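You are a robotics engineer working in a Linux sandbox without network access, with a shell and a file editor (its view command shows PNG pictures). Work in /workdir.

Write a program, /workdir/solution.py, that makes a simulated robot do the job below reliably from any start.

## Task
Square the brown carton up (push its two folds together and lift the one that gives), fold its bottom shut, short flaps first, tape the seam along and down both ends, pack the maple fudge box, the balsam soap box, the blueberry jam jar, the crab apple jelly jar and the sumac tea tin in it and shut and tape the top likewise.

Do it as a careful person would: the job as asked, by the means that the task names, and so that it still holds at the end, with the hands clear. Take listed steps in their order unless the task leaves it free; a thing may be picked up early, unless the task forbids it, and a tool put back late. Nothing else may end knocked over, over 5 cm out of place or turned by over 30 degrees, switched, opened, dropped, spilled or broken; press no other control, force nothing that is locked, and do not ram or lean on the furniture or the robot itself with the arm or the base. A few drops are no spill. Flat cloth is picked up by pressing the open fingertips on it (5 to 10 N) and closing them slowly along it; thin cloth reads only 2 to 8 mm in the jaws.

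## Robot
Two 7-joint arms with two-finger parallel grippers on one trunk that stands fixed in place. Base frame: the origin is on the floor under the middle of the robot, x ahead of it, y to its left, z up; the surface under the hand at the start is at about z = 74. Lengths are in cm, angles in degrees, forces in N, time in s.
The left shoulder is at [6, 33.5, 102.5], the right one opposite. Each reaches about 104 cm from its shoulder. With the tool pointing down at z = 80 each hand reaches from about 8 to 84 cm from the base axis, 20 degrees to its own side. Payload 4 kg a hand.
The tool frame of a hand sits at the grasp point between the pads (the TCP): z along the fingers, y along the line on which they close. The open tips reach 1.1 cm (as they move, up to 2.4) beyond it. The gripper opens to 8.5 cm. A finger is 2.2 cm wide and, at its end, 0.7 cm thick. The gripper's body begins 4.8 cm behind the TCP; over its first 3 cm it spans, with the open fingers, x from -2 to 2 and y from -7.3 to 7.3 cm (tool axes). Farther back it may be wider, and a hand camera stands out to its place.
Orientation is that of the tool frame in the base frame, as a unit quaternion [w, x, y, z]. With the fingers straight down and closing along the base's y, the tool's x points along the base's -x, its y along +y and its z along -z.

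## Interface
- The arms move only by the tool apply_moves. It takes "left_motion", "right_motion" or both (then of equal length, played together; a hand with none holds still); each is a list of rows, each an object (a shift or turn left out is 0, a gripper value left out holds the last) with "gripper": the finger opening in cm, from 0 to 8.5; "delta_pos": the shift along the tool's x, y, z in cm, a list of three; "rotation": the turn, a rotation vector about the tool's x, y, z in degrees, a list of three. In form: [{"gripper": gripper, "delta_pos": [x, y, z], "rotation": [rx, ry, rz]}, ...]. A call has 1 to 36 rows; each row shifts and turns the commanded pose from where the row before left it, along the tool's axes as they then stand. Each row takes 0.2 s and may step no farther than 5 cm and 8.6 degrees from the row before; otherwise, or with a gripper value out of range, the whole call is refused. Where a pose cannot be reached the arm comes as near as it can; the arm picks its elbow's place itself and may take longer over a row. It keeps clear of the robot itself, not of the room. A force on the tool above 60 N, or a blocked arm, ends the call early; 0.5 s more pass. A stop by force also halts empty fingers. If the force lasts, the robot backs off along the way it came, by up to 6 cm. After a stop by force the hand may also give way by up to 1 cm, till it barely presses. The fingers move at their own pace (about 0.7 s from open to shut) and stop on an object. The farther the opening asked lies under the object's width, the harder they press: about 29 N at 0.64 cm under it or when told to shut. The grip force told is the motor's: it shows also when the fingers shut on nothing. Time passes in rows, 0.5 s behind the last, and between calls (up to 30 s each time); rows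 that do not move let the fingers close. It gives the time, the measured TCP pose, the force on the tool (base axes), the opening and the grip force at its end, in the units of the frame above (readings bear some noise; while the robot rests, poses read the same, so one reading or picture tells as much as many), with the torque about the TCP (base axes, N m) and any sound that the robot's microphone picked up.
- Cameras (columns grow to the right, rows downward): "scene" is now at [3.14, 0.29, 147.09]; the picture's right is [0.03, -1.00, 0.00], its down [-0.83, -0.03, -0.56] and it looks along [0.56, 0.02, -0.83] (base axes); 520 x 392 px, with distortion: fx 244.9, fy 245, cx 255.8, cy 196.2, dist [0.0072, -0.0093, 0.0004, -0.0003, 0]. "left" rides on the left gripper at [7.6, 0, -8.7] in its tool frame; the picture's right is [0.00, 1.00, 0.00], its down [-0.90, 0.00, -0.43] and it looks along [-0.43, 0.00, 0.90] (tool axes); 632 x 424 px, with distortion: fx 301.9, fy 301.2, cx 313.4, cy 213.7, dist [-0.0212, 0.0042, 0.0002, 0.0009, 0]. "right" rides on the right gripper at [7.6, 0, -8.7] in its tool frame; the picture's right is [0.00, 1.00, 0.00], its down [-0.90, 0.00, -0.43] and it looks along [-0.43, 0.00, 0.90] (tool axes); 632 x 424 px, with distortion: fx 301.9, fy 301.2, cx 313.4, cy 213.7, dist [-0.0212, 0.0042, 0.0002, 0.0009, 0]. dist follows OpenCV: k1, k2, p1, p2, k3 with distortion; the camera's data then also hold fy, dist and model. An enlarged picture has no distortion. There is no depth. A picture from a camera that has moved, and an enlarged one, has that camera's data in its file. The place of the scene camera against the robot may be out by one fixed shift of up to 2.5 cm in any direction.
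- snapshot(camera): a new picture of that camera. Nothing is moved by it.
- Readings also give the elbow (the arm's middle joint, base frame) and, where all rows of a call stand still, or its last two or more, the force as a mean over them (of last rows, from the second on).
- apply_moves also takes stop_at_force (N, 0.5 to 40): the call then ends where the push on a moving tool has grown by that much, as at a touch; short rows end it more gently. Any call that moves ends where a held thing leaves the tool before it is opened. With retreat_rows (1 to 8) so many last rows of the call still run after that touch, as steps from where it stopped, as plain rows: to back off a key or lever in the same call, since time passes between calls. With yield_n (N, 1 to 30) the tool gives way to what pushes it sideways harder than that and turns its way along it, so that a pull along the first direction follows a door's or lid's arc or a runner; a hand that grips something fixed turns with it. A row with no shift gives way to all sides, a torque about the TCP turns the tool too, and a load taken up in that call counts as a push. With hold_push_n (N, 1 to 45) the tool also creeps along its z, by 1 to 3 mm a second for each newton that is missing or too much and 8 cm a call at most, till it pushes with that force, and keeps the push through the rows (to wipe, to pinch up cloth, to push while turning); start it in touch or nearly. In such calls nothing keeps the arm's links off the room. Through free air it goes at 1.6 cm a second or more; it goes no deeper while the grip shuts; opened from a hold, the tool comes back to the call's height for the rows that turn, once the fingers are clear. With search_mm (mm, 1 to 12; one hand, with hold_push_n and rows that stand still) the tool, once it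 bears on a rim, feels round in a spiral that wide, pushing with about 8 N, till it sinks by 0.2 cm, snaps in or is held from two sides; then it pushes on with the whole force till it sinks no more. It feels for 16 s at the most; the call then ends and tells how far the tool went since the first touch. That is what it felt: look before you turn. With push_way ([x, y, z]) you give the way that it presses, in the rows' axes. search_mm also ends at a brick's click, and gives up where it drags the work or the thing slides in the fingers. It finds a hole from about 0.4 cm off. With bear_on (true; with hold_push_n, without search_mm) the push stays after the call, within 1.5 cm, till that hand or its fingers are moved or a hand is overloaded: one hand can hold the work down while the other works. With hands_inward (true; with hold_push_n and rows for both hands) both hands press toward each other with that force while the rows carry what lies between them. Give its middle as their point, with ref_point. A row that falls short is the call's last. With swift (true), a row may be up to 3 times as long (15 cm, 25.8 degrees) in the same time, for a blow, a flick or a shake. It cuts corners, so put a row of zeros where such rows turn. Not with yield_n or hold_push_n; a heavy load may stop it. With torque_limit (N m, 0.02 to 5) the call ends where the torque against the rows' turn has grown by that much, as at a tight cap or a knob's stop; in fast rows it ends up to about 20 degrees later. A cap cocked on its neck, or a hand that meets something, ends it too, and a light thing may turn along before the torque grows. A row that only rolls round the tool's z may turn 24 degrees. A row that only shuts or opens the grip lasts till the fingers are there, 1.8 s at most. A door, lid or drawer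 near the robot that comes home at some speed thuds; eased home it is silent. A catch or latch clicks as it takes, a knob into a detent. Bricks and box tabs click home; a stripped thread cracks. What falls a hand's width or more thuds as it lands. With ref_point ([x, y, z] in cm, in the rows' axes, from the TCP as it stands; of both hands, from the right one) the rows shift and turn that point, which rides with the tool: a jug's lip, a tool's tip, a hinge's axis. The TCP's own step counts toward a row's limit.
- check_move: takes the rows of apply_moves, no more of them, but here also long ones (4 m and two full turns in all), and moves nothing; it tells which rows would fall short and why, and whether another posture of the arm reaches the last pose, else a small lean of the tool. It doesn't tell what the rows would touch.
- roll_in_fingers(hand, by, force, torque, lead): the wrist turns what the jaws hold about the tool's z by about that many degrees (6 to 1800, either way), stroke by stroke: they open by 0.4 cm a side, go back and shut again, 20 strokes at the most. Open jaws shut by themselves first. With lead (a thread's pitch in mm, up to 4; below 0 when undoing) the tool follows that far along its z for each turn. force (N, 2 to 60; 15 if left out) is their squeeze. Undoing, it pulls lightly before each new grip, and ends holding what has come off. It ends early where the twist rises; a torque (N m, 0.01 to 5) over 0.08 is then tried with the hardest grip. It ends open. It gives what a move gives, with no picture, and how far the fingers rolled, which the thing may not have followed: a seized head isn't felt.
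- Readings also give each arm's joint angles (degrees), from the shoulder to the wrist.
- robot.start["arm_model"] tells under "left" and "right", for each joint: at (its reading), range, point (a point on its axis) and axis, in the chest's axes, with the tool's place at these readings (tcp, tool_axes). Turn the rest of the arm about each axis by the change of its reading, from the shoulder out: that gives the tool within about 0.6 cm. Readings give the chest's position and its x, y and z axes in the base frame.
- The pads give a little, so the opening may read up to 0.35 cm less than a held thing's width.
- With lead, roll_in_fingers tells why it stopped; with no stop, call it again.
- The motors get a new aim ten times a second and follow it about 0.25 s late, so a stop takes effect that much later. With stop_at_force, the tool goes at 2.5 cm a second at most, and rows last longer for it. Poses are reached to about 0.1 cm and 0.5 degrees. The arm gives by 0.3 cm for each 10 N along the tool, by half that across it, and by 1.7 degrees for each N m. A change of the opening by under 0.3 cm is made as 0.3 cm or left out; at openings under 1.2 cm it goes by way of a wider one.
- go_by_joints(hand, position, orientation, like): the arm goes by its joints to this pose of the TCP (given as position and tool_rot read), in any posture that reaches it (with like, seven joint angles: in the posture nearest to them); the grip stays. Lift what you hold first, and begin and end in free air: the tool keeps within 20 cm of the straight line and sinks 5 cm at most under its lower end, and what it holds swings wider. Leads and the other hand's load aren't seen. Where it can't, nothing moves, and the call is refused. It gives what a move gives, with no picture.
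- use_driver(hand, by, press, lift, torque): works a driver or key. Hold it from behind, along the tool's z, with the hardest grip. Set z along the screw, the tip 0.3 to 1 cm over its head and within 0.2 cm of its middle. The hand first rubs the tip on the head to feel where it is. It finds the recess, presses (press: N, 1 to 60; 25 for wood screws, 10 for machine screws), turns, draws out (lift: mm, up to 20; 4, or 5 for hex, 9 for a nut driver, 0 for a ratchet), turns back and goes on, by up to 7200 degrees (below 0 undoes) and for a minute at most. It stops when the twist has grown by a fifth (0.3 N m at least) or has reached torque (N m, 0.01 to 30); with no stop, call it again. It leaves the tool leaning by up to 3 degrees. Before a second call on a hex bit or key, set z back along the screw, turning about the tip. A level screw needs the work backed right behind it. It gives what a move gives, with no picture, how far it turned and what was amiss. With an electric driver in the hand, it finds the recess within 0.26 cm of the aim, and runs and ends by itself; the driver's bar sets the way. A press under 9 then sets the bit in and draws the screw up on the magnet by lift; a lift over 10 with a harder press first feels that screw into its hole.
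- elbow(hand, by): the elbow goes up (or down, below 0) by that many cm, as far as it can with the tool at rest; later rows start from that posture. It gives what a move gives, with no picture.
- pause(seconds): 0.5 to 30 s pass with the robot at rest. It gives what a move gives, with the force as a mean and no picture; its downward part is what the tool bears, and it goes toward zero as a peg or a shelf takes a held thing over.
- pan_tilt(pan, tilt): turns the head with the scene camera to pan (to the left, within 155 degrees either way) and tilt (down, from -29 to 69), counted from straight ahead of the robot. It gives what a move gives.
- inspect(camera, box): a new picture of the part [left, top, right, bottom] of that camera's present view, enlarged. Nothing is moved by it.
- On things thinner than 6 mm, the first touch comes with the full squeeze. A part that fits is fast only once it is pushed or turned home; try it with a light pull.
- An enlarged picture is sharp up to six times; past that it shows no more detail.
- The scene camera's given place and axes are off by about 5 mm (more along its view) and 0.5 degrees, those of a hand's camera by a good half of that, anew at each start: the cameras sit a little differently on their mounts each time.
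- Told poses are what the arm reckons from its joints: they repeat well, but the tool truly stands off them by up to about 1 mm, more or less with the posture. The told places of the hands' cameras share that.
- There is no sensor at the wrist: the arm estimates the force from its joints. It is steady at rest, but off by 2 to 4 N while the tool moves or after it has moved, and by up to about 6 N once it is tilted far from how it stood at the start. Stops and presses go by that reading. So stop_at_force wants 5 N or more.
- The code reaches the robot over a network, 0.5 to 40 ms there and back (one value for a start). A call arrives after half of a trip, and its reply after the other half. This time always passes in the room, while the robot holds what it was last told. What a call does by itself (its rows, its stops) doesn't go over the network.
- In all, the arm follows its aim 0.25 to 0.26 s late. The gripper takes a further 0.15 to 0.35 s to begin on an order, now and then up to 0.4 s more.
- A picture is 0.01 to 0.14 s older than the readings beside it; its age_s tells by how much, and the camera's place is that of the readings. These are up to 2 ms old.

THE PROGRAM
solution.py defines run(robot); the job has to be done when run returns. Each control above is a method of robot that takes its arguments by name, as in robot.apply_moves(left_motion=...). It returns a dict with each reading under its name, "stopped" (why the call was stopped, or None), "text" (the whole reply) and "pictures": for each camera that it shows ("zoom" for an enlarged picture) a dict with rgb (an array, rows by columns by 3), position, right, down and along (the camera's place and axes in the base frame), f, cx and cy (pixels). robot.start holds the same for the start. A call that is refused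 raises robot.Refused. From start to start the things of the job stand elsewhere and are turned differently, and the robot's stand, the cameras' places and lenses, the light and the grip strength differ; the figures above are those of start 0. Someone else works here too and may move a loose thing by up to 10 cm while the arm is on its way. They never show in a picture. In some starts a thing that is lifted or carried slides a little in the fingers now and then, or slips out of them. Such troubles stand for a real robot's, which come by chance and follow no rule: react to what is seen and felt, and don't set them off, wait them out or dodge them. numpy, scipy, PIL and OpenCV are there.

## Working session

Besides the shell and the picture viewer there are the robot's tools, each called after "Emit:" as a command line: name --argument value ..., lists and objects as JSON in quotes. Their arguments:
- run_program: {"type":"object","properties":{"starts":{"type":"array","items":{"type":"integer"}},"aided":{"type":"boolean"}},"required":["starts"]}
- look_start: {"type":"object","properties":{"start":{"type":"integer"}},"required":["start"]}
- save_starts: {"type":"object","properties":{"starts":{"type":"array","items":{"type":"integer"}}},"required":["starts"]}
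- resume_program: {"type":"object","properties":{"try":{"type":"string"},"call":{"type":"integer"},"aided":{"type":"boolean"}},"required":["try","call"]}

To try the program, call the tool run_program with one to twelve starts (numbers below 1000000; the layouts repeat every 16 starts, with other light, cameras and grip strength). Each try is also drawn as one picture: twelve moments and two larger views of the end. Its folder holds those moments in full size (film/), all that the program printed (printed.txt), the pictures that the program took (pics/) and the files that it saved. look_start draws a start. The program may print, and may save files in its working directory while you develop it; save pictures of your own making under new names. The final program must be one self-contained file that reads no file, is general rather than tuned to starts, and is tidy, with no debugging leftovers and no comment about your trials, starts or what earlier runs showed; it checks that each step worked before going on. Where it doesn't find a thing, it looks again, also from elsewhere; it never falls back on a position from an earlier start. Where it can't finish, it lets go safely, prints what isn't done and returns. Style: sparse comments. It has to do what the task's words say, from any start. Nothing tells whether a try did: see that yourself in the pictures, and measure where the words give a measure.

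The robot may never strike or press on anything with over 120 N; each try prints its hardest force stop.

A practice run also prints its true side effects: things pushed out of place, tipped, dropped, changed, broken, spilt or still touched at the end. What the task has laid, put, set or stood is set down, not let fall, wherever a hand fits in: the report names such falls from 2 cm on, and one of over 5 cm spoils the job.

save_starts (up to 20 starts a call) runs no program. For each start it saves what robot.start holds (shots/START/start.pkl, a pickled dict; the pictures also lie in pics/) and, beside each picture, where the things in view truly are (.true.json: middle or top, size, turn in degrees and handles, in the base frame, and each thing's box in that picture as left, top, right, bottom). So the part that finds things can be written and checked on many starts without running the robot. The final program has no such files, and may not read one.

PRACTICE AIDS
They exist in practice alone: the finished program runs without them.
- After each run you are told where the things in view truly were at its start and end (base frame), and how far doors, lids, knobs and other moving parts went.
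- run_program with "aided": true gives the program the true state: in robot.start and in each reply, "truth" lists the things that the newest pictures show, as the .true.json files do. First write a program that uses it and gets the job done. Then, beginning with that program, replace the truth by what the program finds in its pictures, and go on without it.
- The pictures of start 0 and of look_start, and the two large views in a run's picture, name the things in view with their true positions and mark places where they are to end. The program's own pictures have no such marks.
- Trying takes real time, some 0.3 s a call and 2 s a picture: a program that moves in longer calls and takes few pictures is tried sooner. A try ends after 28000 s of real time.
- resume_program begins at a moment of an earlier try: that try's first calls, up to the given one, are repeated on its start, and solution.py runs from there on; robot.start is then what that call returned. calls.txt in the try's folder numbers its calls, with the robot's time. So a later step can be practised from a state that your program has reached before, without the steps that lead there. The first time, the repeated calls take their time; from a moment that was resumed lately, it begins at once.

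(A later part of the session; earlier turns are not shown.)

```bash
cd /workdir && sed -n 1,400p src/d_job.py
```

```text
def outside(p, spot, half_s, half_l):
    """The level distance of points from a rectangle, below zero inside it."""
    out = np.abs(spot.local(p)[..., :2]) - [half_s, half_l]
    return norm(np.maximum(out, 0)) + np.minimum(out.max(axis=-1), 0)


def from_good(p, name, spot):
    length, width, _ = GOODS[name]
    if length == width:
        return norm(spot.local(p)[..., :2]) - width / 2
    return outside(p, spot, length / 2, width / 2)


def flap_axes(out, angle):
    """Along a flap of the wall that faces out, and its outer normal, when folded in by the angle."""
    return UP * cosd(angle) - out * sind(angle), out * cosd(angle) + UP * sind(angle)


class Job:
    def __init__(self, robot):
        self.hands = Hands(robot)
        self.eyes = Eyes(robot, self.hands)
        self.packed = {}
        self.gun_back = None

    def expect(self, holds, trouble, kind=Trouble):
        if not holds:
            raise kind(trouble)

    def retry(self, step):
        for _ in range(4):
            try:
                return step()
            except Miss as miss:
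                print('Once more: %s.' % miss)
                self.hands.back_off(*HANDS)
        return step()

    def expect_still(self, found, spot):
        self.expect(not found or found.near(spot, 2.2, 6), 'the carton has moved', Miss)

    def block(self, spot, half_s, half_l, top):
        self.hands.blocks['carton'] = at_height(spot.c, TABLE), rot(UP, spot.yaw), A([half_s, half_l, top - TABLE])

    def best(self, options):
        """Of options that map hands to paths, the one that the arms follow with the least strain."""
        costs = [sum(self.hands.cost(h, option[h]) for h in HANDS if h in option) + option.get('cost', 0)
                 for option in options]
        self.expect(np.isfinite(min(costs, default=np.inf)), 'the work is out of reach')
        return options[int(np.argmin(costs))]

    # The table

    def find_leaflet(self):
        self.leaflet = self.eyes.leaflet()
        if self.leaflet:
            axes = rot(UP, self.leaflet.yaw) @ rot(Y, 36)
            self.hands.blocks['leaflet'] = self.leaflet.at(-0.7) + axes[:, 2] * 16.4, axes, A([0.5, 21, 16.4])

    def find_goods(self):
        self.hands.park('left')
        self.goods = self.eyes.goods(self.goods)

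    def find_carton(self, shut=False):
        top = self.box.c[2] + (CARD / 2 if shut else FLAP)
        self.box = self.eyes.seek(lambda: self.eyes.carton(self.box, HALF_LONG, HALF_WIDE, top), 'the carton')
        self.block(self.box, HALF_LONG, HALF_WIDE, top)
        return self.box

    def survey(self):
        eyes = self.eyes
        self.hands.park(*HANDS)
        eyes.face(-5)
        self.find_leaflet()
        self.flat = eyes.seek(eyes.measure_cameras, 'the flat carton')
        self.block(self.flat, TALL / 2 + FLAP, (LONG + WIDE) / 2, TABLE + 1.3)
        self.find_leaflet()
        self.gun = eyes.seek(eyes.gun_from_above, 'the tape gun')
        self.goods = eyes.goods(GOODS)
        self.borders = eyes.borders([self.flat, *self.goods.values()])
        self.edge = self.borders[0].at(l=-12)[0]
        # The tape gun's whole way is in reach only along this line of places.
        nearest = np.clip(self.edge + 15.5, 39.5, 51)
        for x in np.linspace(max(47, nearest), nearest, 16):
            self.work = Spot([x, -12 + 0.35 * (48 - x), TABLE], 15.5 + 1.1 * (48 - x))
            if self.behind(Spot(at_height(self.work.c, ON_BOTTOM), self.work.yaw), 0) > 2.5:
                break

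    def shift_needed(self):
        """How far the flat carton has to go to the left for the right hand to fit in beside the tape gun."""
        corners = np.vstack([prism(circle(5.35, GUN_HUB), 0, 0), prism(oblong(6.4, 1.1), 0, 0), [GUN_ROLLER]])
        s, l, _ = self.flat.local(self.gun.c + corners @ rot(UP, self.gun.yaw).T).T
        return max(l[np.abs(s) < 7.5] + 26.5, default=0)

    def tube_spot(self):
        """Where the squared tube will lie: it is drawn into easy reach while it opens."""
        p = self.flat.at(l=8.5 - np.clip(self.flat.at(l=8.5)[1] + 20, 0, 15))
        p[0] = np.clip(p[0], 42, max(48, self.edge + 16))
        tube = Spot(p, self.flat.yaw - np.clip(self.flat.yaw, -14, 14))
        room = self.hands.from_blocks(A([tube.at(TALL / 2 + FLAP, l) for l in (-13, 13)]), 'leaflet').min()
        return Spot(tube.at(-np.clip(2.5 - room, 0, 6)), tube.yaw)

    def room_left(self, p):
        """How far points lie from all that the carton and the low fingers will sweep."""
        tube, work, ahead = self.tube_spot(), self.work, Spot(self.work.c, 0)
        flat = Spot(self.flat.at(l=max(0, self.shift_needed())), self.flat.yaw)
        gaps = [outside(p, Spot(flat.at(l=22), flat.yaw), 6.5, 3.5),
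                norm((p - tube.at(-12, 13))[..., :2]) - 9, norm((p - work.c)[..., :2]) - 17,
                outside(p, ahead, 18, HALF_LONG + 1.5), outside(p, Spot(ahead.at(2.5, 19.5), 0), 3, 4.5),
                outside(p, work, HALF_LONG, HALF_WIDE) - 7]
        gaps += [outside(p, tube.toward(end, t), 15, HALF_LONG + 1.5)
                 for end in (ahead, Spot(flat.at(l=7), flat.yaw)) for t in np.linspace(0, 1, 5)]
        return np.min(gaps, axis=0)

    def in_the_way(self, name):
        length, width, _ = GOODS[name]
        spot = self.goods[name]
        rim = [spot.at(s * length / 2, l * width / 2) for s in (-1, 1) for l in (-1, 1)]
        return self.room_left(A(rim)).min() if length > width else self.room_left(spot.c) - width / 2

    def free_place(self, name):
        length = GOODS[name][0]
        p = A([[x, y, TABLE] for x in np.arange(self.edge + 7, 72) for y in range(-5, 50)])
        gaps = [self.room_left(p) - 1.5 - 0.6 * length, outside(p, self.flat, 13.5, 20.5) - 2 - 0.6 * length,
                21 - np.abs(norm(p[:, :2] - [6, 33.5]) - 44)]
        gaps += [side.local(p)[:, 0] - 2.5 - 0.6 * length for side in self.borders]
        gaps += [from_good(p, other, spot) - 4.5 - length / 2 for other, spot in self.goods.items() if other != name]
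        if self.leaflet:
            gaps.append(outside(p, Spot(self.leaflet.at(10), self.leaflet.yaw), 10, 21) - 9)
        room = np.min(gaps, axis=0)
        self.expect(room.max() > -1.5, 'no free place for the ' + name)
        return p[np.argmin(norm(p - self.goods[name].c) + 30 * np.maximum(0, 0.5 - room))]

    def make_room(self):
        for _ in range(10):
            name = min(self.goods, key=self.in_the_way)
            if self.in_the_way(name) < 0:
                self.set_aside(name)
                continue
            self.find_goods()
            if min(map(self.in_the_way, self.goods)) > -0.7:
                return
        raise Trouble('the goods stay in the way')

    # The goods

    def grasp_height(self, name):
        return 3.4 if GOODS[name][2] > 5 else 2.65

    def grasps(self, name, lean):
        """Poses to take a good in, each with a cost for want of room round the fingers."""
        length, width, _ = GOODS[name]
        spot, half = self.goods[name], width / 2 + 1
        for turn in (0, 180) if length > width else range(0, 360, 30):
            p, R = at_height(spot.c, TABLE + self.grasp_height(name)), leaning(frame(spot.yaw + turn)[0], lean)
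            low = p + A([[x, side * y, z] for side in (-1, 1) for x, y, z in (
                (-1.1, half + 1, 1.5), (1.1, half + 1, 1.5), (-1.9, half + 3, -2.2), (1.9, half + 3, -2.2))]) @ R.T
            room = [np.maximum(from_good(low, other, at), low[:, 2] - TABLE - GOODS[other][2]).min()
                    for other, at in self.goods.items() if other != name]
            balls = A([p + UP * h + HAND_BALLS[:, :3] @ R.T for h in (0, 8)])
            room.append((self.hands.from_blocks(balls) - HAND_BALLS[:, 3]).min())
            yield (p, R), 3 * max(0, 1.5 - min(room)) ** 2

    def pick(self, name, lean, onward):
        """Takes a good. onward gives the ways on from a grasp; the one chosen is returned, or None after a miss."""
        hands, width = self.hands, GOODS[name][1]
        for _ in range(4):
            spot = self.goods[name]
            grasps = sorted(self.grasps(name, lean), key=lambda grasp: grasp[1] + 0.1 * grasp[0][1][0, 0])
            options = [{'left': [shifted(pose, UP * 17), pose] + way, 'cost': cost, 'way': k}
                       for pose, cost in grasps[:6] for k, way in enumerate(onward(pose))]
            plan = self.best(options)
            hands.travel('left', plan['left'], gap=8.5)
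            found = self.eyes.good(name, self.goods)
            if not found:
                return None
            self.goods[name] = found
            if found.near(spot, 3, 15):
                break
        else:
            return None
        pose = at_height(found.c, plan['left'][1][0][2]), rot(UP, found.yaw - spot.yaw) @ plan['left'][1][1]
        hands.go(left=shifted(pose, UP * 8), grip={'left': width + 2})
        if hands.move(left=pose, step=1.5, stop_at_force=12):
            self.eyes.between_fingers(name, found)
            hands.grip(left=width - 0.5)
            if hands.holds('left') and abs(hands.gap('left') - width) < 0.5:
                return onward(pose)[plan['way']]
        hands.grip(left=width + 2)
        hands.go(left=shifted(hands.aim['left'], UP * 10))
        return None

    def place(self, name, over, down):
        """Carries a good over and feels its way down. What cannot be set down there goes back to where it stood."""
        hands, (_, width, height) = self.hands, GOODS[name]
        start, there = hands.aim['left'], False
        if hands.move(left=over + down[:1], laden=True):
            # A good that has slid in the fingers touches down early.
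            there = hands.feel_down('left', down[1:]) < min(5.4, height - 0.2) and hands.holds('left')
            if there or not hands.holds('left'):
                hands.grip(left=width + 1)
            hands.move(left=[pose for pose in down[::-1] if pose[0][2] > hands.aim['left'][0][2] + 1] or down[0], step=2)
        if hands.holds('left'):
            level = max(hands.aim['left'][0][2] + 2, over[-1][0][2])
            hands.move(left=[(at_height(p, level), R) for p, R in (hands.aim['left'], start)], laden=True)
            hands.feel_down('left', [shifted(start, -UP * 0.4)])
            hands.grip(left=width + 1.5)
            hands.go(left=shifted(hands.aim['left'], UP * 10))
        return there

    def set_aside(self, name):
        def onward(pose):
            end = at_height(self.free_place(name), pose[0][2]), pose[1]
            return [[shifted(pose, UP * 9), shifted(end, UP * 9), shifted(end, UP * 5.5), shifted(end, -UP * 0.4)]]

        way = self.pick(name, 12, onward)
        if way and self.place(name, way[:2], way[2:]):
            self.hands.go(left=shifted(way[-1], UP * 11))
            self.goods[name] = Spot(at_height(way[-1][0], TABLE), self.goods[name].yaw)
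        else:
            self.find_goods()

    def put_in(self, name, s, l, side, lean):
        """s and l are the place along and across the seam; the camera's side and the lean keep the hand inside."""
        box = self.find_carton()
        if not box.near(self.work, 3, 8):
            box = self.retry(lambda: self.take_by_flap(lambda box: []))
            self.let_flap_go()
            self.hands.park('right')
        inward = frame(box.yaw + side)[0]
        floor = TABLE + CARD + (0.4 if abs(s) > 3 else 0)
        end, rim = at_height(box.at(s, l), floor + self.grasp_height(name)), ON_BOTTOM + FLAP - floor
        down = [(end + inward * shy + UP * height, leaning(inward, lean * part)) for shy, height, part in (
            (2, rim + 4, 0.2), (1.5, rim - 3, 0.5), (0, 8, 1), (0, -0.4, 1))]

        def onward(pose):
            high = at_height(pose[0], down[0][0][2]) - X * max(0, pose[0][0] - 60) * 0.5
            return [[shifted(pose, UP * 8), (high, pose[1])] + down]

        way = self.pick(name, lean, onward)
        if way:
            there = self.place(name, way[:2], down)
            if norm(self.hands.aim['left'][0] - down[0][0]) > 2:
                self.hands.travel('left', down[:1])
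            self.hands.grip(left=8.5)
            found = self.eyes.in_carton(name, box)
            if found or there:
                self.packed[name] = found or Spot(end, box.yaw)
                del self.goods[name]
        self.hands.park('left')

    def pack(self):
        """The boxes go to the ends, where the short flaps dip in, and the tall things across the middle."""
        slots = ((-7.25, 0, 0, 12), (7.75, 0, 180, 12), (1.0, 0, 180, 12), (-1.0, -5.4, 90, 22), (-1.0, 5.4, -90, 22))
        for name, slot in zip(GOODS, slots):
            for _ in range(5):
                self.put_in(name, *slot)
                if name in self.packed:
                    break
                self.find_goods()
            self.expect(name in self.packed, 'the %s is not packed' % name)

    # Squaring the carton up

    def shift_flat(self, by):
        hands, flat = self.hands, self.flat
        down = touching(flat.at(z=1.1), UP, leaning(-flat.l, 10), 8.5)
        slid = shifted(down, flat.l * by - UP * 0.7)
        hands.travel('right', [shifted(down, UP * 12), down, slid], gap=8.5)
        hands.go(right=shifted(down, UP * 0.3), step=2)
        hands.bear('right', 10)
        hands.go(right=shifted(hands.aim['right'], flat.l * by), step=0.5, hold_push_n=10)
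        hands.lift_off('right', 4)
        hands.park('right')
        self.flat = self.eyes.seek(self.eyes.flat_from_above, 'the flat carton')

    def square(self):
        hands, gap = self.hands, 5.0

        def edge(p, out, lean):
            R = leaning(out, lean)
            return p - R[:, 2] * tip_reach(gap) + R[:, 0] * 1.1, R

        def fingers(angle, push, rise=0.0):
            """The fingertips' inner edges lie in the two folds, pushed together by a little more than fits."""
            flat, tube = self.flat, self.tube_spot()
            bottom = Spot(flat.at(l=8.5), flat.yaw).toward(tube, 1 - cosd(angle))
            lean = np.interp(angle, [50, 90], [9, 20])
            l = bottom.l
            left = bottom.at(0, 12 - push + np.interp(angle, [50, 90], [0, 0.4]), 0.42 + 2.2 * (sind(lean) - sind(9)))
            right = bottom.at(0, -12 - WIDE * cosd(angle) + push, 0.38 + WIDE * sind(angle) + rise)
            return {'left': edge(left, l, lean), 'right': edge(right, -l, np.interp(angle, [0, 60], [15, 20]))}

        def through(*stages):
            return {h: [stage[h] for stage in stages] for h in HANDS}

        def above(by):
            return {h: (p + (UP - X * np.clip(p[0] / 20 - 3, 0, 0.6) * (by > 5)) * by, R)
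                    for h, (p, R) in fingers(2, -1).items()}

        def come():
            found = self.eyes.seek(self.eyes.flat_from_above, 'the flat carton')
            if not found.near(self.flat, 1, 2):
                self.flat = found
                self.block(self.flat, TALL / 2 + FLAP, (LONG + WIDE) / 2, TABLE + 1.3)
                self.make_room()
            if self.shift_needed() > 0.5:
                self.shift_flat(self.shift_needed())
            plan = through(above(17), above(0), fingers(45, 0), fingers(90, 0))
            for hand in HANDS:
                hands.travel(hand, plan[hand], gap=8.5)
            found = self.eyes.flat(self.flat)
            self.expect(found and found.near(self.flat, 1.5, 4), 'the carton has moved', Miss)
            self.flat = found
            hands.go(**above(2.5), grip={h: gap for h in HANDS})
            self.expect(hands.move(**above(0), step=0.8, stop_at_force=10), 'a hand came down on the carton', Miss)
            self.expect_still(self.eyes.flat_from_above(), self.flat)

        self.retry(come)
        free = {h: hands.force(h) for h in HANDS}

        def pushing():
            return sum(SIDE[h] * (hands.force(h) - free[h]) @ self.flat.l for h in HANDS) / 2

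        hands.go(**through(fingers(2, 0.3), fingers(2, 0.3, 1.5), fingers(2, 0.9, 1.5)), step=0.35)
        preload = [8, 15, 30, 60, 90], [0.9, 0.75, 0.4, 0.2, 0.15]
        hands.go(**through(*(fingers(a, np.interp(a, *preload)) for a in range(10, 36, 5))), step=0.7)
        self.expect(1 < pushing() < 17, 'the carton does not open')
        hands.go(**through(*(fingers(a, np.interp(a, *preload)) for a in range(40, 91, 5))), step=1.2)
        tube = self.tube_spot()
        self.tube = Spot(tube.at(z=HALF_WIDE), tube.yaw)

    def lock(self):
        """Folds the left short flap of the bottom in, which keeps the tube square, while the right hand holds it."""
        hands, tube = self.hands, self.tube
        top = tube.c[2] + HALF_WIDE
        self.block(tube, TALL / 2 + FLAP, HALF_LONG, top)

        def on_top(l, side, height, gap):
            return touching(tube.at(0, l, HALF_WIDE + height), UP, leaning(side * tube.l, 20), gap)

        def press(hand, l, gap, newtons):
            hands.go(**{hand: [on_top(l, SIDE[hand], 2.5, gap), on_top(l, SIDE[hand], 0.3, gap)]}, step=2,
                     grip={hand: gap})
            height = hands.bear(hand, newtons) - on_top(l, SIDE[hand], 0, gap)[0][2]
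            self.expect(abs(height) < 1, 'the carton is not squared')

        hands.go(right=shifted(hands.aim['right'], -UP * 0.5), step=0.3)
        corner = hands.aim['right'][0][2]
        hands.move(right=hands.aim['right'], rest=5, hold_push_n=14, bear_on=True)
        hands.settle('right')
        self.expect(hands.pose('right')[0][2] > corner - 1.5, 'the carton slipped from the right hand')
        p, R = hands.aim['left']
        hands.go(left=[(p + tube.l * 2, R), (p + tube.l * 4 + UP * 19, R)], step=2.5)
        press('left', 10, 5, 10)
        p, R = hands.pose('right')
        hands.go(right=(p - R[:, 2] * 3, R), step=1)
        hands.settle('right')
        press('right', -1, 7, 17)
        hands.lift_off('left')
        hands.go(left=on_top(19, 1, 5, 5), grip={'left': 0})

        def finger(angle, heading):
            along = -tube.s * cosd(angle) - tube.l * sind(angle)
            n = tube.l * cosd(angle) - tube.s * sind(angle)
            w, pitch = np.interp(angle, [0, 120], heading), np.interp(angle, [0, 30, 90], [48, 45, 28])
            level = tube.s * sind(w) - tube.l * cosd(w)
            R = tool(level * cosd(pitch) - UP * sind(pitch), np.cross(level, UP))
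            return touching(tube.at(-4.7, LONG / 2, -3.6) + along * 6.3 + n * CARD, n, R, 0)

        options = []
        for heading, last, cost in (((25, 60), 125, 0), ((10, 45), 112, 0.5), ((0, 35), 105, 1)):
            fold = [finger(a, heading) for a in np.linspace(-12, last, 14)]
            near = shifted(fold[0], tube.l * 3 + UP * 4)
            options.append({'left': [shifted(near, tube.l * 2 + tube.s * 4 + UP * 13), near] + fold, 'cost': cost})
        path = self.best(options)['left']
        hands.travel('left', path)
        hands.go(left=path[1:], step=2, rest=3)
        hands.go(left=path[-2::-1], step=3)
        hands.lift_off('right', 4)

    # Turning the carton over between both hands

    def clamp(self, half, rise, middle, yaw, roll, tilt, apart):
        """Both hands on the walls that face left and right. They rock on their fingertips' edges as they tilt."""
        body, poses = rot(UP, yaw) @ rot(Y, roll), {}
        for hand in HANDS:
            n = Y * SIDE[hand]
            R = tool(-n * cosd(tilt) - UP * sind(tilt), n * sind(tilt) - UP * cosd(tilt))
            face = n * (half + apart) + UP * rise + np.sign(tilt) * 1.1 * (UP + R[:, 0])
            poses[hand] = middle + body @ (face - R[:, 2] * tip_reach(6)), body @ R
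        return poses

    def tumble_plan(self, start, size, rise, roll, yaw, end_yaw):
        """size: half the width between the hands, half the depth, and the reach below and above the middle."""
        half, depth, below, above = size
        corners = A([[s, 0, z] for s in (-depth, depth) for z in (-below, above)])
```

```bash
cd /workdir && sed -n 400,770p src/d_job.py
```

```text
        def stage(p, yaw, roll, tilt, lift, apart=-0.55):
            height = TABLE + lift - (corners @ rot(Y, roll).T)[:, 2].min()
            return self.clamp(half, rise, at_height(p, height), yaw, roll, tilt, apart)

        def tilt(angle):
            return np.interp(abs(angle), [0, 60, 120, 180], [30, 0, 0, -30])

        work = self.work.c
        come = [stage(start.c, start.yaw, 0, 55, lift, apart) for lift, apart in ((10, 4), (0, 2.5), (0, -0.55))]
        carry = [stage(start.c, start.yaw, 0, 55, 1.5)]
        carry += [stage(start.c + (work - start.c) * t, start.yaw + (yaw - start.yaw) * t, 0, 55 - 25 * t, 1.5)
                  for t in np.linspace(0, 1, 6)[1:]]
        carry += [stage(work, yaw, a, tilt(a), 1.5) for a in np.linspace(0, roll, abs(roll) // 10 + 1)[1:]]
        carry += [stage(work, yaw + (end_yaw - yaw) * t, roll, tilt(roll), 1.5) for t in (0.33, 0.67, 1)]
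        leave = [stage(work, end_yaw, roll, tilt(roll), lift, apart)
                 for lift, apart in ((-0.05, -0.55), (0, 2), (4, 6))]
        return {'yaw': end_yaw, **{h: [pose[h] for pose in come + carry + leave] for h in HANDS}}

    def tumble(self, options, spot, size):
        hands, plan = self.hands, self.best(options)

        def part(a, b):
            return {h: plan[h][a:b] for h in HANDS}

        for hand in HANDS:
            hands.travel(hand, plan[hand], gap=6)
        self.expect(hands.move(**part(1, 2), step=2.5, stop_at_force=14), 'a hand came down on the carton', Miss)
        self.expect_still(self.eyes.carton(spot, *size), spot)
        free = {h: hands.force(h) for h in HANDS}
        hands.go(**part(2, 3), step=0.6, rest=1)
        across = unit(plan['left'][2][0] - plan['right'][2][0])
        pressing = min(SIDE[h] * (hands.force(h) - free[h]) @ across for h in HANDS)
        self.expect(pressing > 4, 'the hands missed the carton', Miss)
        hands.go(**part(3, -3), step=2, turn=5, laden=True)
        hands.go(**part(-3, -2), step=0.5, rest=1, laden=True)
        hands.go(**part(-2, -1), step=0.6, grip={h: 6 for h in HANDS})
        hands.go(**part(-1, None))
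        return plan['yaw']

    def stand_up(self):
        size = HALF_LONG, TALL / 2 + FLAP, HALF_WIDE, HALF_WIDE
        outline = TALL / 2 + FLAP, HALF_LONG, TABLE + 2 * HALF_WIDE
        found = self.eyes.carton(self.tube, *outline)
        if found and not found.near(self.tube, 1.5, 4):
            self.tube = found
            self.block(found, *outline)
        options = [self.tumble_plan(self.tube, size, 1.5, 90, yaw, yaw) for yaw in (0, -10)]
        yaw = self.tumble(options, self.tube, outline)
        self.box = Spot(at_height(self.work.c, ON_FLAPS), yaw + 90)
        self.block(self.box, HALF_LONG, HALF_WIDE, ON_FLAPS + FLAP)

    def turn_over(self):
        self.find_carton(shut=True)
        size = HALF_WIDE, HALF_LONG, TALL / 2 + FLAP + 0.1, TALL / 2 + CARD / 2
        options = [{**self.tumble_plan(self.box, size, -2, roll, min(5, self.work.yaw), yaw), 'cost': cost}
                   for roll in (180, -180) for yaw, cost in ((self.work.yaw, 0), (5, 2))]
        yaw = self.tumble(options, self.box, (HALF_LONG, HALF_WIDE, ON_FLAPS + CARD / 2))
        self.box = Spot(at_height(self.work.c, ON_BOTTOM), yaw)
        self.block(self.box, HALF_LONG, HALF_WIDE, ON_BOTTOM + FLAP)
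        self.hands.park(*HANDS)

    # Folding the flaps

    def take_by_flap(self, after):
        """The right hand pinches a long flap and draws the carton to its working place."""
        hands, box = self.hands, self.find_carton()
        goal = Spot(at_height(self.work.c, box.c[2]), self.work.yaw)
        if box.near(goal, 1.2, 2.5):
            goal = box
        options = []
        for side in (1, -1):
            spots = [box.toward(goal, t) for t in np.linspace(0, 1, 9)]
            drag = [(spot.at(0, -8.67, 4.9), leaning(side * spot.s, 0)) for spot in spots]
            options.append({'right': [shifted(drag[0], UP * 7.5)] + drag + [shifted(drag[-1], UP * 7)] + after(goal)})
        path = self.best(options)['right']
        hands.travel('right', path, gap=6)
        self.expect(hands.move(right=path[1], step=1.5, stop_at_force=8), 'a hand came down on the flap', Miss)
        hands.grip(right=0)
        self.expect(0.15 < hands.gap('right') < 0.8, 'the right hand missed the flap', Miss)
        self.expect(hands.move(right=path[2:10], step=2, turn=5, laden=True), 'the flap slipped', Miss)
        self.box = goal
        self.expect(self.find_carton().near(goal, 1.5, 4), 'the carton has moved', Miss)
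        return self.box

    def let_flap_go(self):
        self.hands.grip(right=2.5)
        self.hands.go(right=shifted(self.hands.aim['right'], UP * 7), step=2.5)

    def shut(self):
        """Short flaps first. Ends with the left hand holding both long flaps down at the near end."""
        hands = self.hands

        def on_edge(box, angle, lift=0.0):
            """Pressing on the flap's edge folds it without pushing the light carton away."""
            along, n = flap_axes(-box.l, angle)
            R, reach = leaning(-box.l, 25), FLAP - np.interp(angle, [15, 45], [0.35, 0.1])
            if angle <= 55:
                return box.at(3, -8.67, lift) + along * reach - R[:, 2] * tip_reach(6), R
            return touching(box.at(3, -8.67, lift) + along * 6.8 + n * CARD / 2, n, R, 6)

        def right_flap(box):
            return [on_edge(box, 0, 2.5)] + [on_edge(box, a) for a in (0, 25, 50, 70, 90)]

        hands.park(*HANDS)
        box = self.retry(lambda: self.take_by_flap(right_flap))

        def short_flap(end):
            R, poses = leaning(-box.s, 10 + 10 * end), []
            for angle in np.linspace(-15, 135 if self.packed and end < 0 else 138, 11):
                along, n = flap_axes(end * box.s, angle)
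                poses.append(touching(box.at(end * LONG / 2, 2.2, -0.4) + along * 6.8 + n * CARD, n, R, 0))
            high = box.c[2] + FLAP + 4
            return [(at_height(poses[0][0], high), R)] + poses + [(at_height(poses[-1][0], high), R)]

        def on_tips(lift):
            return touching(box.at(0, 4.5, lift - 0.3), UP, leaning(box.l, 0), 8.5)

        def astride(angle, lift=0.0):
            along, n = flap_axes(box.l, angle)
            p = box.at(-8.5, 8.67 - 3.5, lift) + along * np.interp(angle, [30, 90], [6.8, 5.17]) + n * CARD / 2
            return touching(p, UP, leaning(-box.s, 30), 7)

        far, near = short_flap(1), short_flap(-1)
        passing = (box.at(0, 4.5, FLAP + 4), leaning(-box.s, 10))
        left_flap = [astride(-12, 4.5)] + [astride(a) for a in range(-12, 91, 6)]
        hands.travel('left', far + near + [on_tips(12), on_tips(0), on_tips(12)] + left_flap
                     + self.aside(box, astride(90)), gap=0)
        hands.go(left=far[1:-1], step=2, rest=2)
        hands.go(left=[far[-1], passing, near[0]])
        hands.go(left=near[1:-1], step=2, rest=2)
        hands.go(left=[near[-1], on_tips(12)])
        hands.go(left=on_tips(5), grip={'left': 8.5}, rest=3)
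        hands.go(left=on_tips(0), step=1.2)

        self.let_flap_go()
        hands.go(right=on_edge(box, 0, 2.5), grip={'right': 6})
        hands.go(right=[on_edge(box, a) for a in range(0, 51, 5)], step=0.7)
        hands.go(left=[on_tips(12), left_flap[0]], grip={'left': 7})
        hands.go(right=[on_edge(box, a) for a in range(60, 91, 10)], step=1)
        level = hands.bear('right', 18) - on_edge(box, 90)[0][2]
        self.expect(abs(level) < 0.8, 'the right long flap is not down')
        hands.go(left=left_flap[1:], step=1.2)
        level = hands.bear('left', 20) - astride(90)[0][2]
        self.expect(abs(level) < 0.8, 'the left long flap is not down')
        hands.lift_off('right')
        hands.go(right=shifted(hands.aim['right'], UP * 5 - box.l * 8))
        self.block(box, HALF_LONG, HALF_WIDE, box.c[2] + 0.3)

    def aside(self, box, pose):
        """From astride the seam to the left long flap, out of the tape gun's way."""
        press = touching(box.at(0, 6.8, CARD / 2), UP, leaning(box.l, 40), 5)
        return [shifted(pose, UP * 4), shifted(pose, UP * 5 + box.l * 12 - box.s * 2),
                shifted(press, UP * 4 + box.l * 5), shifted(press, UP * 0.4)]

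    # Taping

    def gun_pose(self, origin, axes):
        return origin + axes @ GUN_GRASP, axes @ leaning(X, 0)

    def roller_at(self, p, n, way, pitch, cant=0):
        """The roller touches p on a face with the normal n and rolls along way; pitch 0 is nose straight in."""
        axes = np.column_stack([-n, -way, np.cross(n, way)]) @ rot(X, cant) @ rot(UP, -pitch)
        return self.gun_pose(p + n * 1.2 - axes @ GUN_ROLLER, axes)

    def on_far(self, box, depth, below, pitch, cant):
        return self.roller_at(box.at(HALF_LONG - depth, 0, CARD / 2 - below), box.s, UP, pitch, cant)

    def behind(self, box, cant):
        """The room between the right wrist and the leaflet while the tape is set on the far wall."""
        p, R = self.on_far(box, -1.2, TAIL, -88, cant)
        return self.hands.from_blocks(p - R[:, 2] * 31, 'leaflet') - 5

    def cant(self, box):
        """Steering the roller a little lifts the wrist away from the leaflet."""
        return next((cant for cant in range(0, 10, 2) if self.behind(box, cant) > 1.5), 10)

    def raising(self, gun, turn, end):
        """The grip cannot bear the gun lying flat, so it is tipped up with its nose on the table."""
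        ring = A([[cosd(a), sind(a), 0] for a in range(0, 360, 15)])
        hull = np.vstack([GUN_ROLLER + 1.2 * ring - 2.5 * UP, at_height(GUN_HUB, -2.5) + 5.35 * ring,
                          [[5, -2.4, -2.8], [5, 3.2, -2.8], [21.5, -3.6, -2.8], [22.5, -2, -2.8]]])
        start, poses = gun.at(GUN_GRASP[0]), []
        for t in np.linspace(0, 1, 9):
            axes = rot(UP, gun.yaw + turn * t) @ rot([1, 0.5, 0], 62 * t)
            origin = start + (end - start) * t - axes @ GUN_GRASP
            poses.append(self.gun_pose(at_height(origin, TABLE - (hull @ axes.T)[:, 2].min()), axes))
        return poses

    def gun_ways(self, gun, box):
        """Ways to take the gun up to the far end of the seam, to lay the tape and to come back."""
        top = box.at(z=CARD / 2)
        far, near, s = top + box.s * HALF_LONG, top - box.s * HALF_LONG, box.s
        ready = self.on_far(box, -1.4, -2, -88, self.cant(box))
        seam = [self.on_far(box, 1, TAIL, -88, self.cant(box)), self.roller_at(far, UP, -s, -35),
                self.roller_at(near, UP, -s, -52), self.roller_at(near - s * 1.6 - UP * TAIL, -s, -UP, 42),
                self.roller_at(near - s * 4 + UP * 5, -s, -UP, 50)]
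        for turn in (-30, -50, -70):
            for back in (0, 10):
                grasp = gun.at(GUN_GRASP[0])
                end = A([min(grasp[0], 48) - back * 0.5, np.clip(grasp[1], -60, -50), 0])
                tip = self.raising(gun, turn - gun.yaw + 5, end)
                hang = shifted(tip[-1], UP * 5)
                beside = self.roller_at(top - box.l * 17 - s * 2 + UP * 2, UP, -s, 0)
                beside = beside[0], rot(UP, -25) @ beside[1]
                there = [hang, beside]
                yield {'right': [shifted(tip[0], UP * 20)] + tip + there + [ready] + seam + (tip + there)[::-1],
                       'tip': tip, 'there': there}

    def watch_gun(self):
        slip = self.eyes.gun_in_hand()
        if slip is not None:
            self.slip = slip - self.as_taken
        return slip is not None and np.all(np.abs(self.slip) < [3, 1, 3, 20])

    def carry_gun(self, poses, step=0.8, turn=4):
        """Moves the gun as if it sat in the fingers just as it was taken."""
        def made_up_for(pose):
            axes = pose[1] @ leaning(X, 0).T
            hub, axes = pose[0] + axes @ (GUN_HUB - GUN_GRASP), axes @ rot(Y, -self.slip[3])
            return self.gun_pose(hub - axes @ (GUN_HUB + self.slip[:3]), axes)

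        if not self.hands.move(right=[made_up_for(pose) for pose in poses], step=step, turn=turn, laden=True):
            self.expect(self.hands.holds('right'), 'the tape gun slipped out', Miss)
            raise Trouble('the tape gun is held up: %s' % (self.hands.now['stopped'] or 'out of reach'))

    def take_gun(self):
        hands, before = self.hands, self.gun
        hands.travel('right', self.best(list(self.gun_ways(before, self.box)))['right'], gap=6.5)
        self.gun = self.eyes.gun(before) or before
        self.expect(self.gun is not before and self.gun.near(before, 3, 10), 'the tape gun has moved', Miss)
        plan = min(self.gun_ways(self.gun, self.box),
                   key=lambda way: hands.arm['right'].follow(way['right'], hands.joints('right')[None])[0])
        hands.go(right=shifted(plan['tip'][0], UP * 7))
        self.expect(hands.move(right=plan['tip'][0], step=1.5, stop_at_force=12), 'a hand came down on the gun', Miss)
        hands.grip(right=0)
        self.as_taken, self.slip = self.eyes.gun_in_hand(), np.zeros(4)
        taken = 1.7 < hands.gap('right') < 2.6 and self.as_taken is not None and norm(self.as_taken[:3]) < 1.2
        self.expect(taken, 'the right hand missed the tape gun', Miss)
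        if not self.gun_back:
            self.gun_home, self.gun_back = self.gun, plan['there'][:1] + plan['tip'][::-1]
        self.beside = plan['there'][1]
        self.carry_gun(plan['tip'][1:], 2, 8)
        self.carry_gun(plan['there'], 3, 8)

    def put_gun_back(self):
        self.watch_gun()
        self.carry_gun(self.gun_back[:1], 3, 8)
        self.watch_gun()
        self.carry_gun(self.gun_back[1:], 2, 8)
        self.gun, self.gun_back = self.gun_home, None

    def feel_wall(self, pose_at, sign):
        """Brings the roller to a wall in small steps; tells how far in from its expected place the wall was felt."""
        hands, across = self.hands, self.box.l
        free = hands.torque('right') @ across
        for depth in np.arange(-1.0, 1.9, 0.3):
            self.carry_gun([pose_at(depth)], 3)
            grown = sign * (hands.torque('right') @ across - free)
            if grown > 0.35:
                return depth - min(grown - 0.35, 0.3)
        return 1.0

    def lay_tape(self, firmer):
        """Up the far wall, along the seam and down the near wall. True if the tape was heard to run all the way."""
        hands, box = self.hands, self.box
        s, top, cant = box.s, box.at(z=CARD / 2), self.cant(box)
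        far, near = top + s * HALF_LONG, top - s * HALF_LONG

        def runs(poses, step):
            hands.heard = ''
            self.carry_gun(poses, step)
            return 'rip' in hands.heard

        def on_far(depth, below=TAIL):
            return self.on_far(box, depth, below, -88, cant)

        def on_top(along, pitch, depth=0.55):
            return self.roller_at(top + s * along - UP * (depth + firmer), UP, -s, pitch)

        def on_near(depth, below=1.5, pitch=42):
            return self.roller_at(near + s * depth - UP * below, -s, -UP, pitch)

        self.carry_gun([on_far(-1.4, -2)], 3, 8)
        self.watch_gun()
        self.carry_gun([on_far(-1.3)], 2)
        wall = self.feel_wall(on_far, -1)
        if not runs([on_far(wall + 1 + firmer), self.on_far(box, wall + 1 + firmer, 0, -72, 0)], 0.5):
            self.carry_gun([on_far(-1.4, -2), self.beside], 3, 8)
            return False
        corner = far - s * (wall - 0.1)
        self.carry_gun([self.roller_at(corner - n * np.interp(a, [0, 90], [1.1, 0.55]), n, way, -72 + a * 0.41)
                        for a in range(15, 91, 15) for way, n in [flap_axes(s, a)]])
        self.watch_gun()
        along = runs([on_top(3, -35)], 0.8)
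        if abs(box.local(hands.pose('left')[0])[1]) < 5.5:
            aside = self.aside(box, hands.pose('left'))
            hands.lift_off('left', 4)
            hands.go(left=aside[1:], grip={'left': 5})
            hands.bear('left', 22)
        self.watch_gun()
        end = -HALF_LONG - wall + 0.1
        along &= runs([on_top(-5, -45), on_top(end, -52), on_top(end - 1, -52, 0.4)], 0.8)
        self.carry_gun([on_near(-wall - 1.6, -0.6)])
        self.watch_gun()
        self.carry_gun([on_near(-wall - 1.5)])
        wall = self.feel_wall(lambda depth: on_near(depth - wall), 1) - wall
        down = runs([on_near(wall + 0.4 + firmer), on_near(wall + 0.4 + firmer, TAIL)], 0.5)
        # Drawing the gun away parts the tape.
        self.carry_gun([on_near(wall - 2, TAIL, 50), on_near(wall - 3, -5, 50)], 1.5)
        self.carry_gun([self.beside], 3, 8)
        return along and down

    def tape(self):
        hands, taped, passes = self.hands, False, 0
        for _ in range(6):
            try:
                self.take_gun()
                while not taped and passes < 3 and self.watch_gun():
                    passes += 1
                    taped = self.lay_tape(0.15 * (passes - 1))
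                self.put_gun_back()
            except Miss as miss:
                print('Once more: %s.' % miss)
            hands.grip(right=5)
            hands.back_off('right')
            if not self.gun_back and (taped or passes == 3):
                break
            self.gun = self.eyes.seek(self.eyes.gun_from_above, 'the tape gun')
        hands.lift_off('left', 4)
        hands.go(left=shifted(hands.aim['left'], self.box.l * 8 + UP * 4))
        hands.park('left')
        self.expect(taped, 'the tape does not take')
        self.expect(not self.gun_back, 'the tape gun is not put back')

    def let_go(self):
        """Puts the tape gun down if it is held, and takes the hands away."""
        hands = self.hands
        try:
            if self.gun_back and hands.holds('right'):
                hands.settle('right')
                hands.move(right=[shifted(hands.aim['right'], UP * 4)], step=1, laden=True)
                self.carry_gun([self.beside], 2)
                self.put_gun_back()
                hands.grip(right=5)
            hands.back_off(*HANDS)
        except (Trouble, hands.robot.Refused) as trouble:
            print('The hands stay where they are: %s.' % trouble)

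    def steps(self):
        return [('finding the things', self.survey), ('making room', self.make_room),
                ('squaring the carton up', self.square), ('folding the first short flap', self.lock),
                ('standing the carton up', lambda: self.retry(self.stand_up)),
                ('shutting the bottom', self.shut), ('taping the bottom', self.tape),
                ('turning the carton over', lambda: self.retry(self.turn_over)),
                ('packing', self.pack), ('shutting the top', self.shut),
                ('taping the top', self.tape)]


def run(robot):
    job = Job(robot)
    steps = job.steps()
    for i, (name, step) in enumerate(steps):
        try:
            step()
        except (Trouble, robot.Refused) as trouble:
            print('Stopped while %s: %s.' % (name, trouble))
            print('Not done: %s.' % ', '.join(name for name, _ in steps[i:]))
            job.let_go()
            return
    print('The carton is packed and taped.')
```

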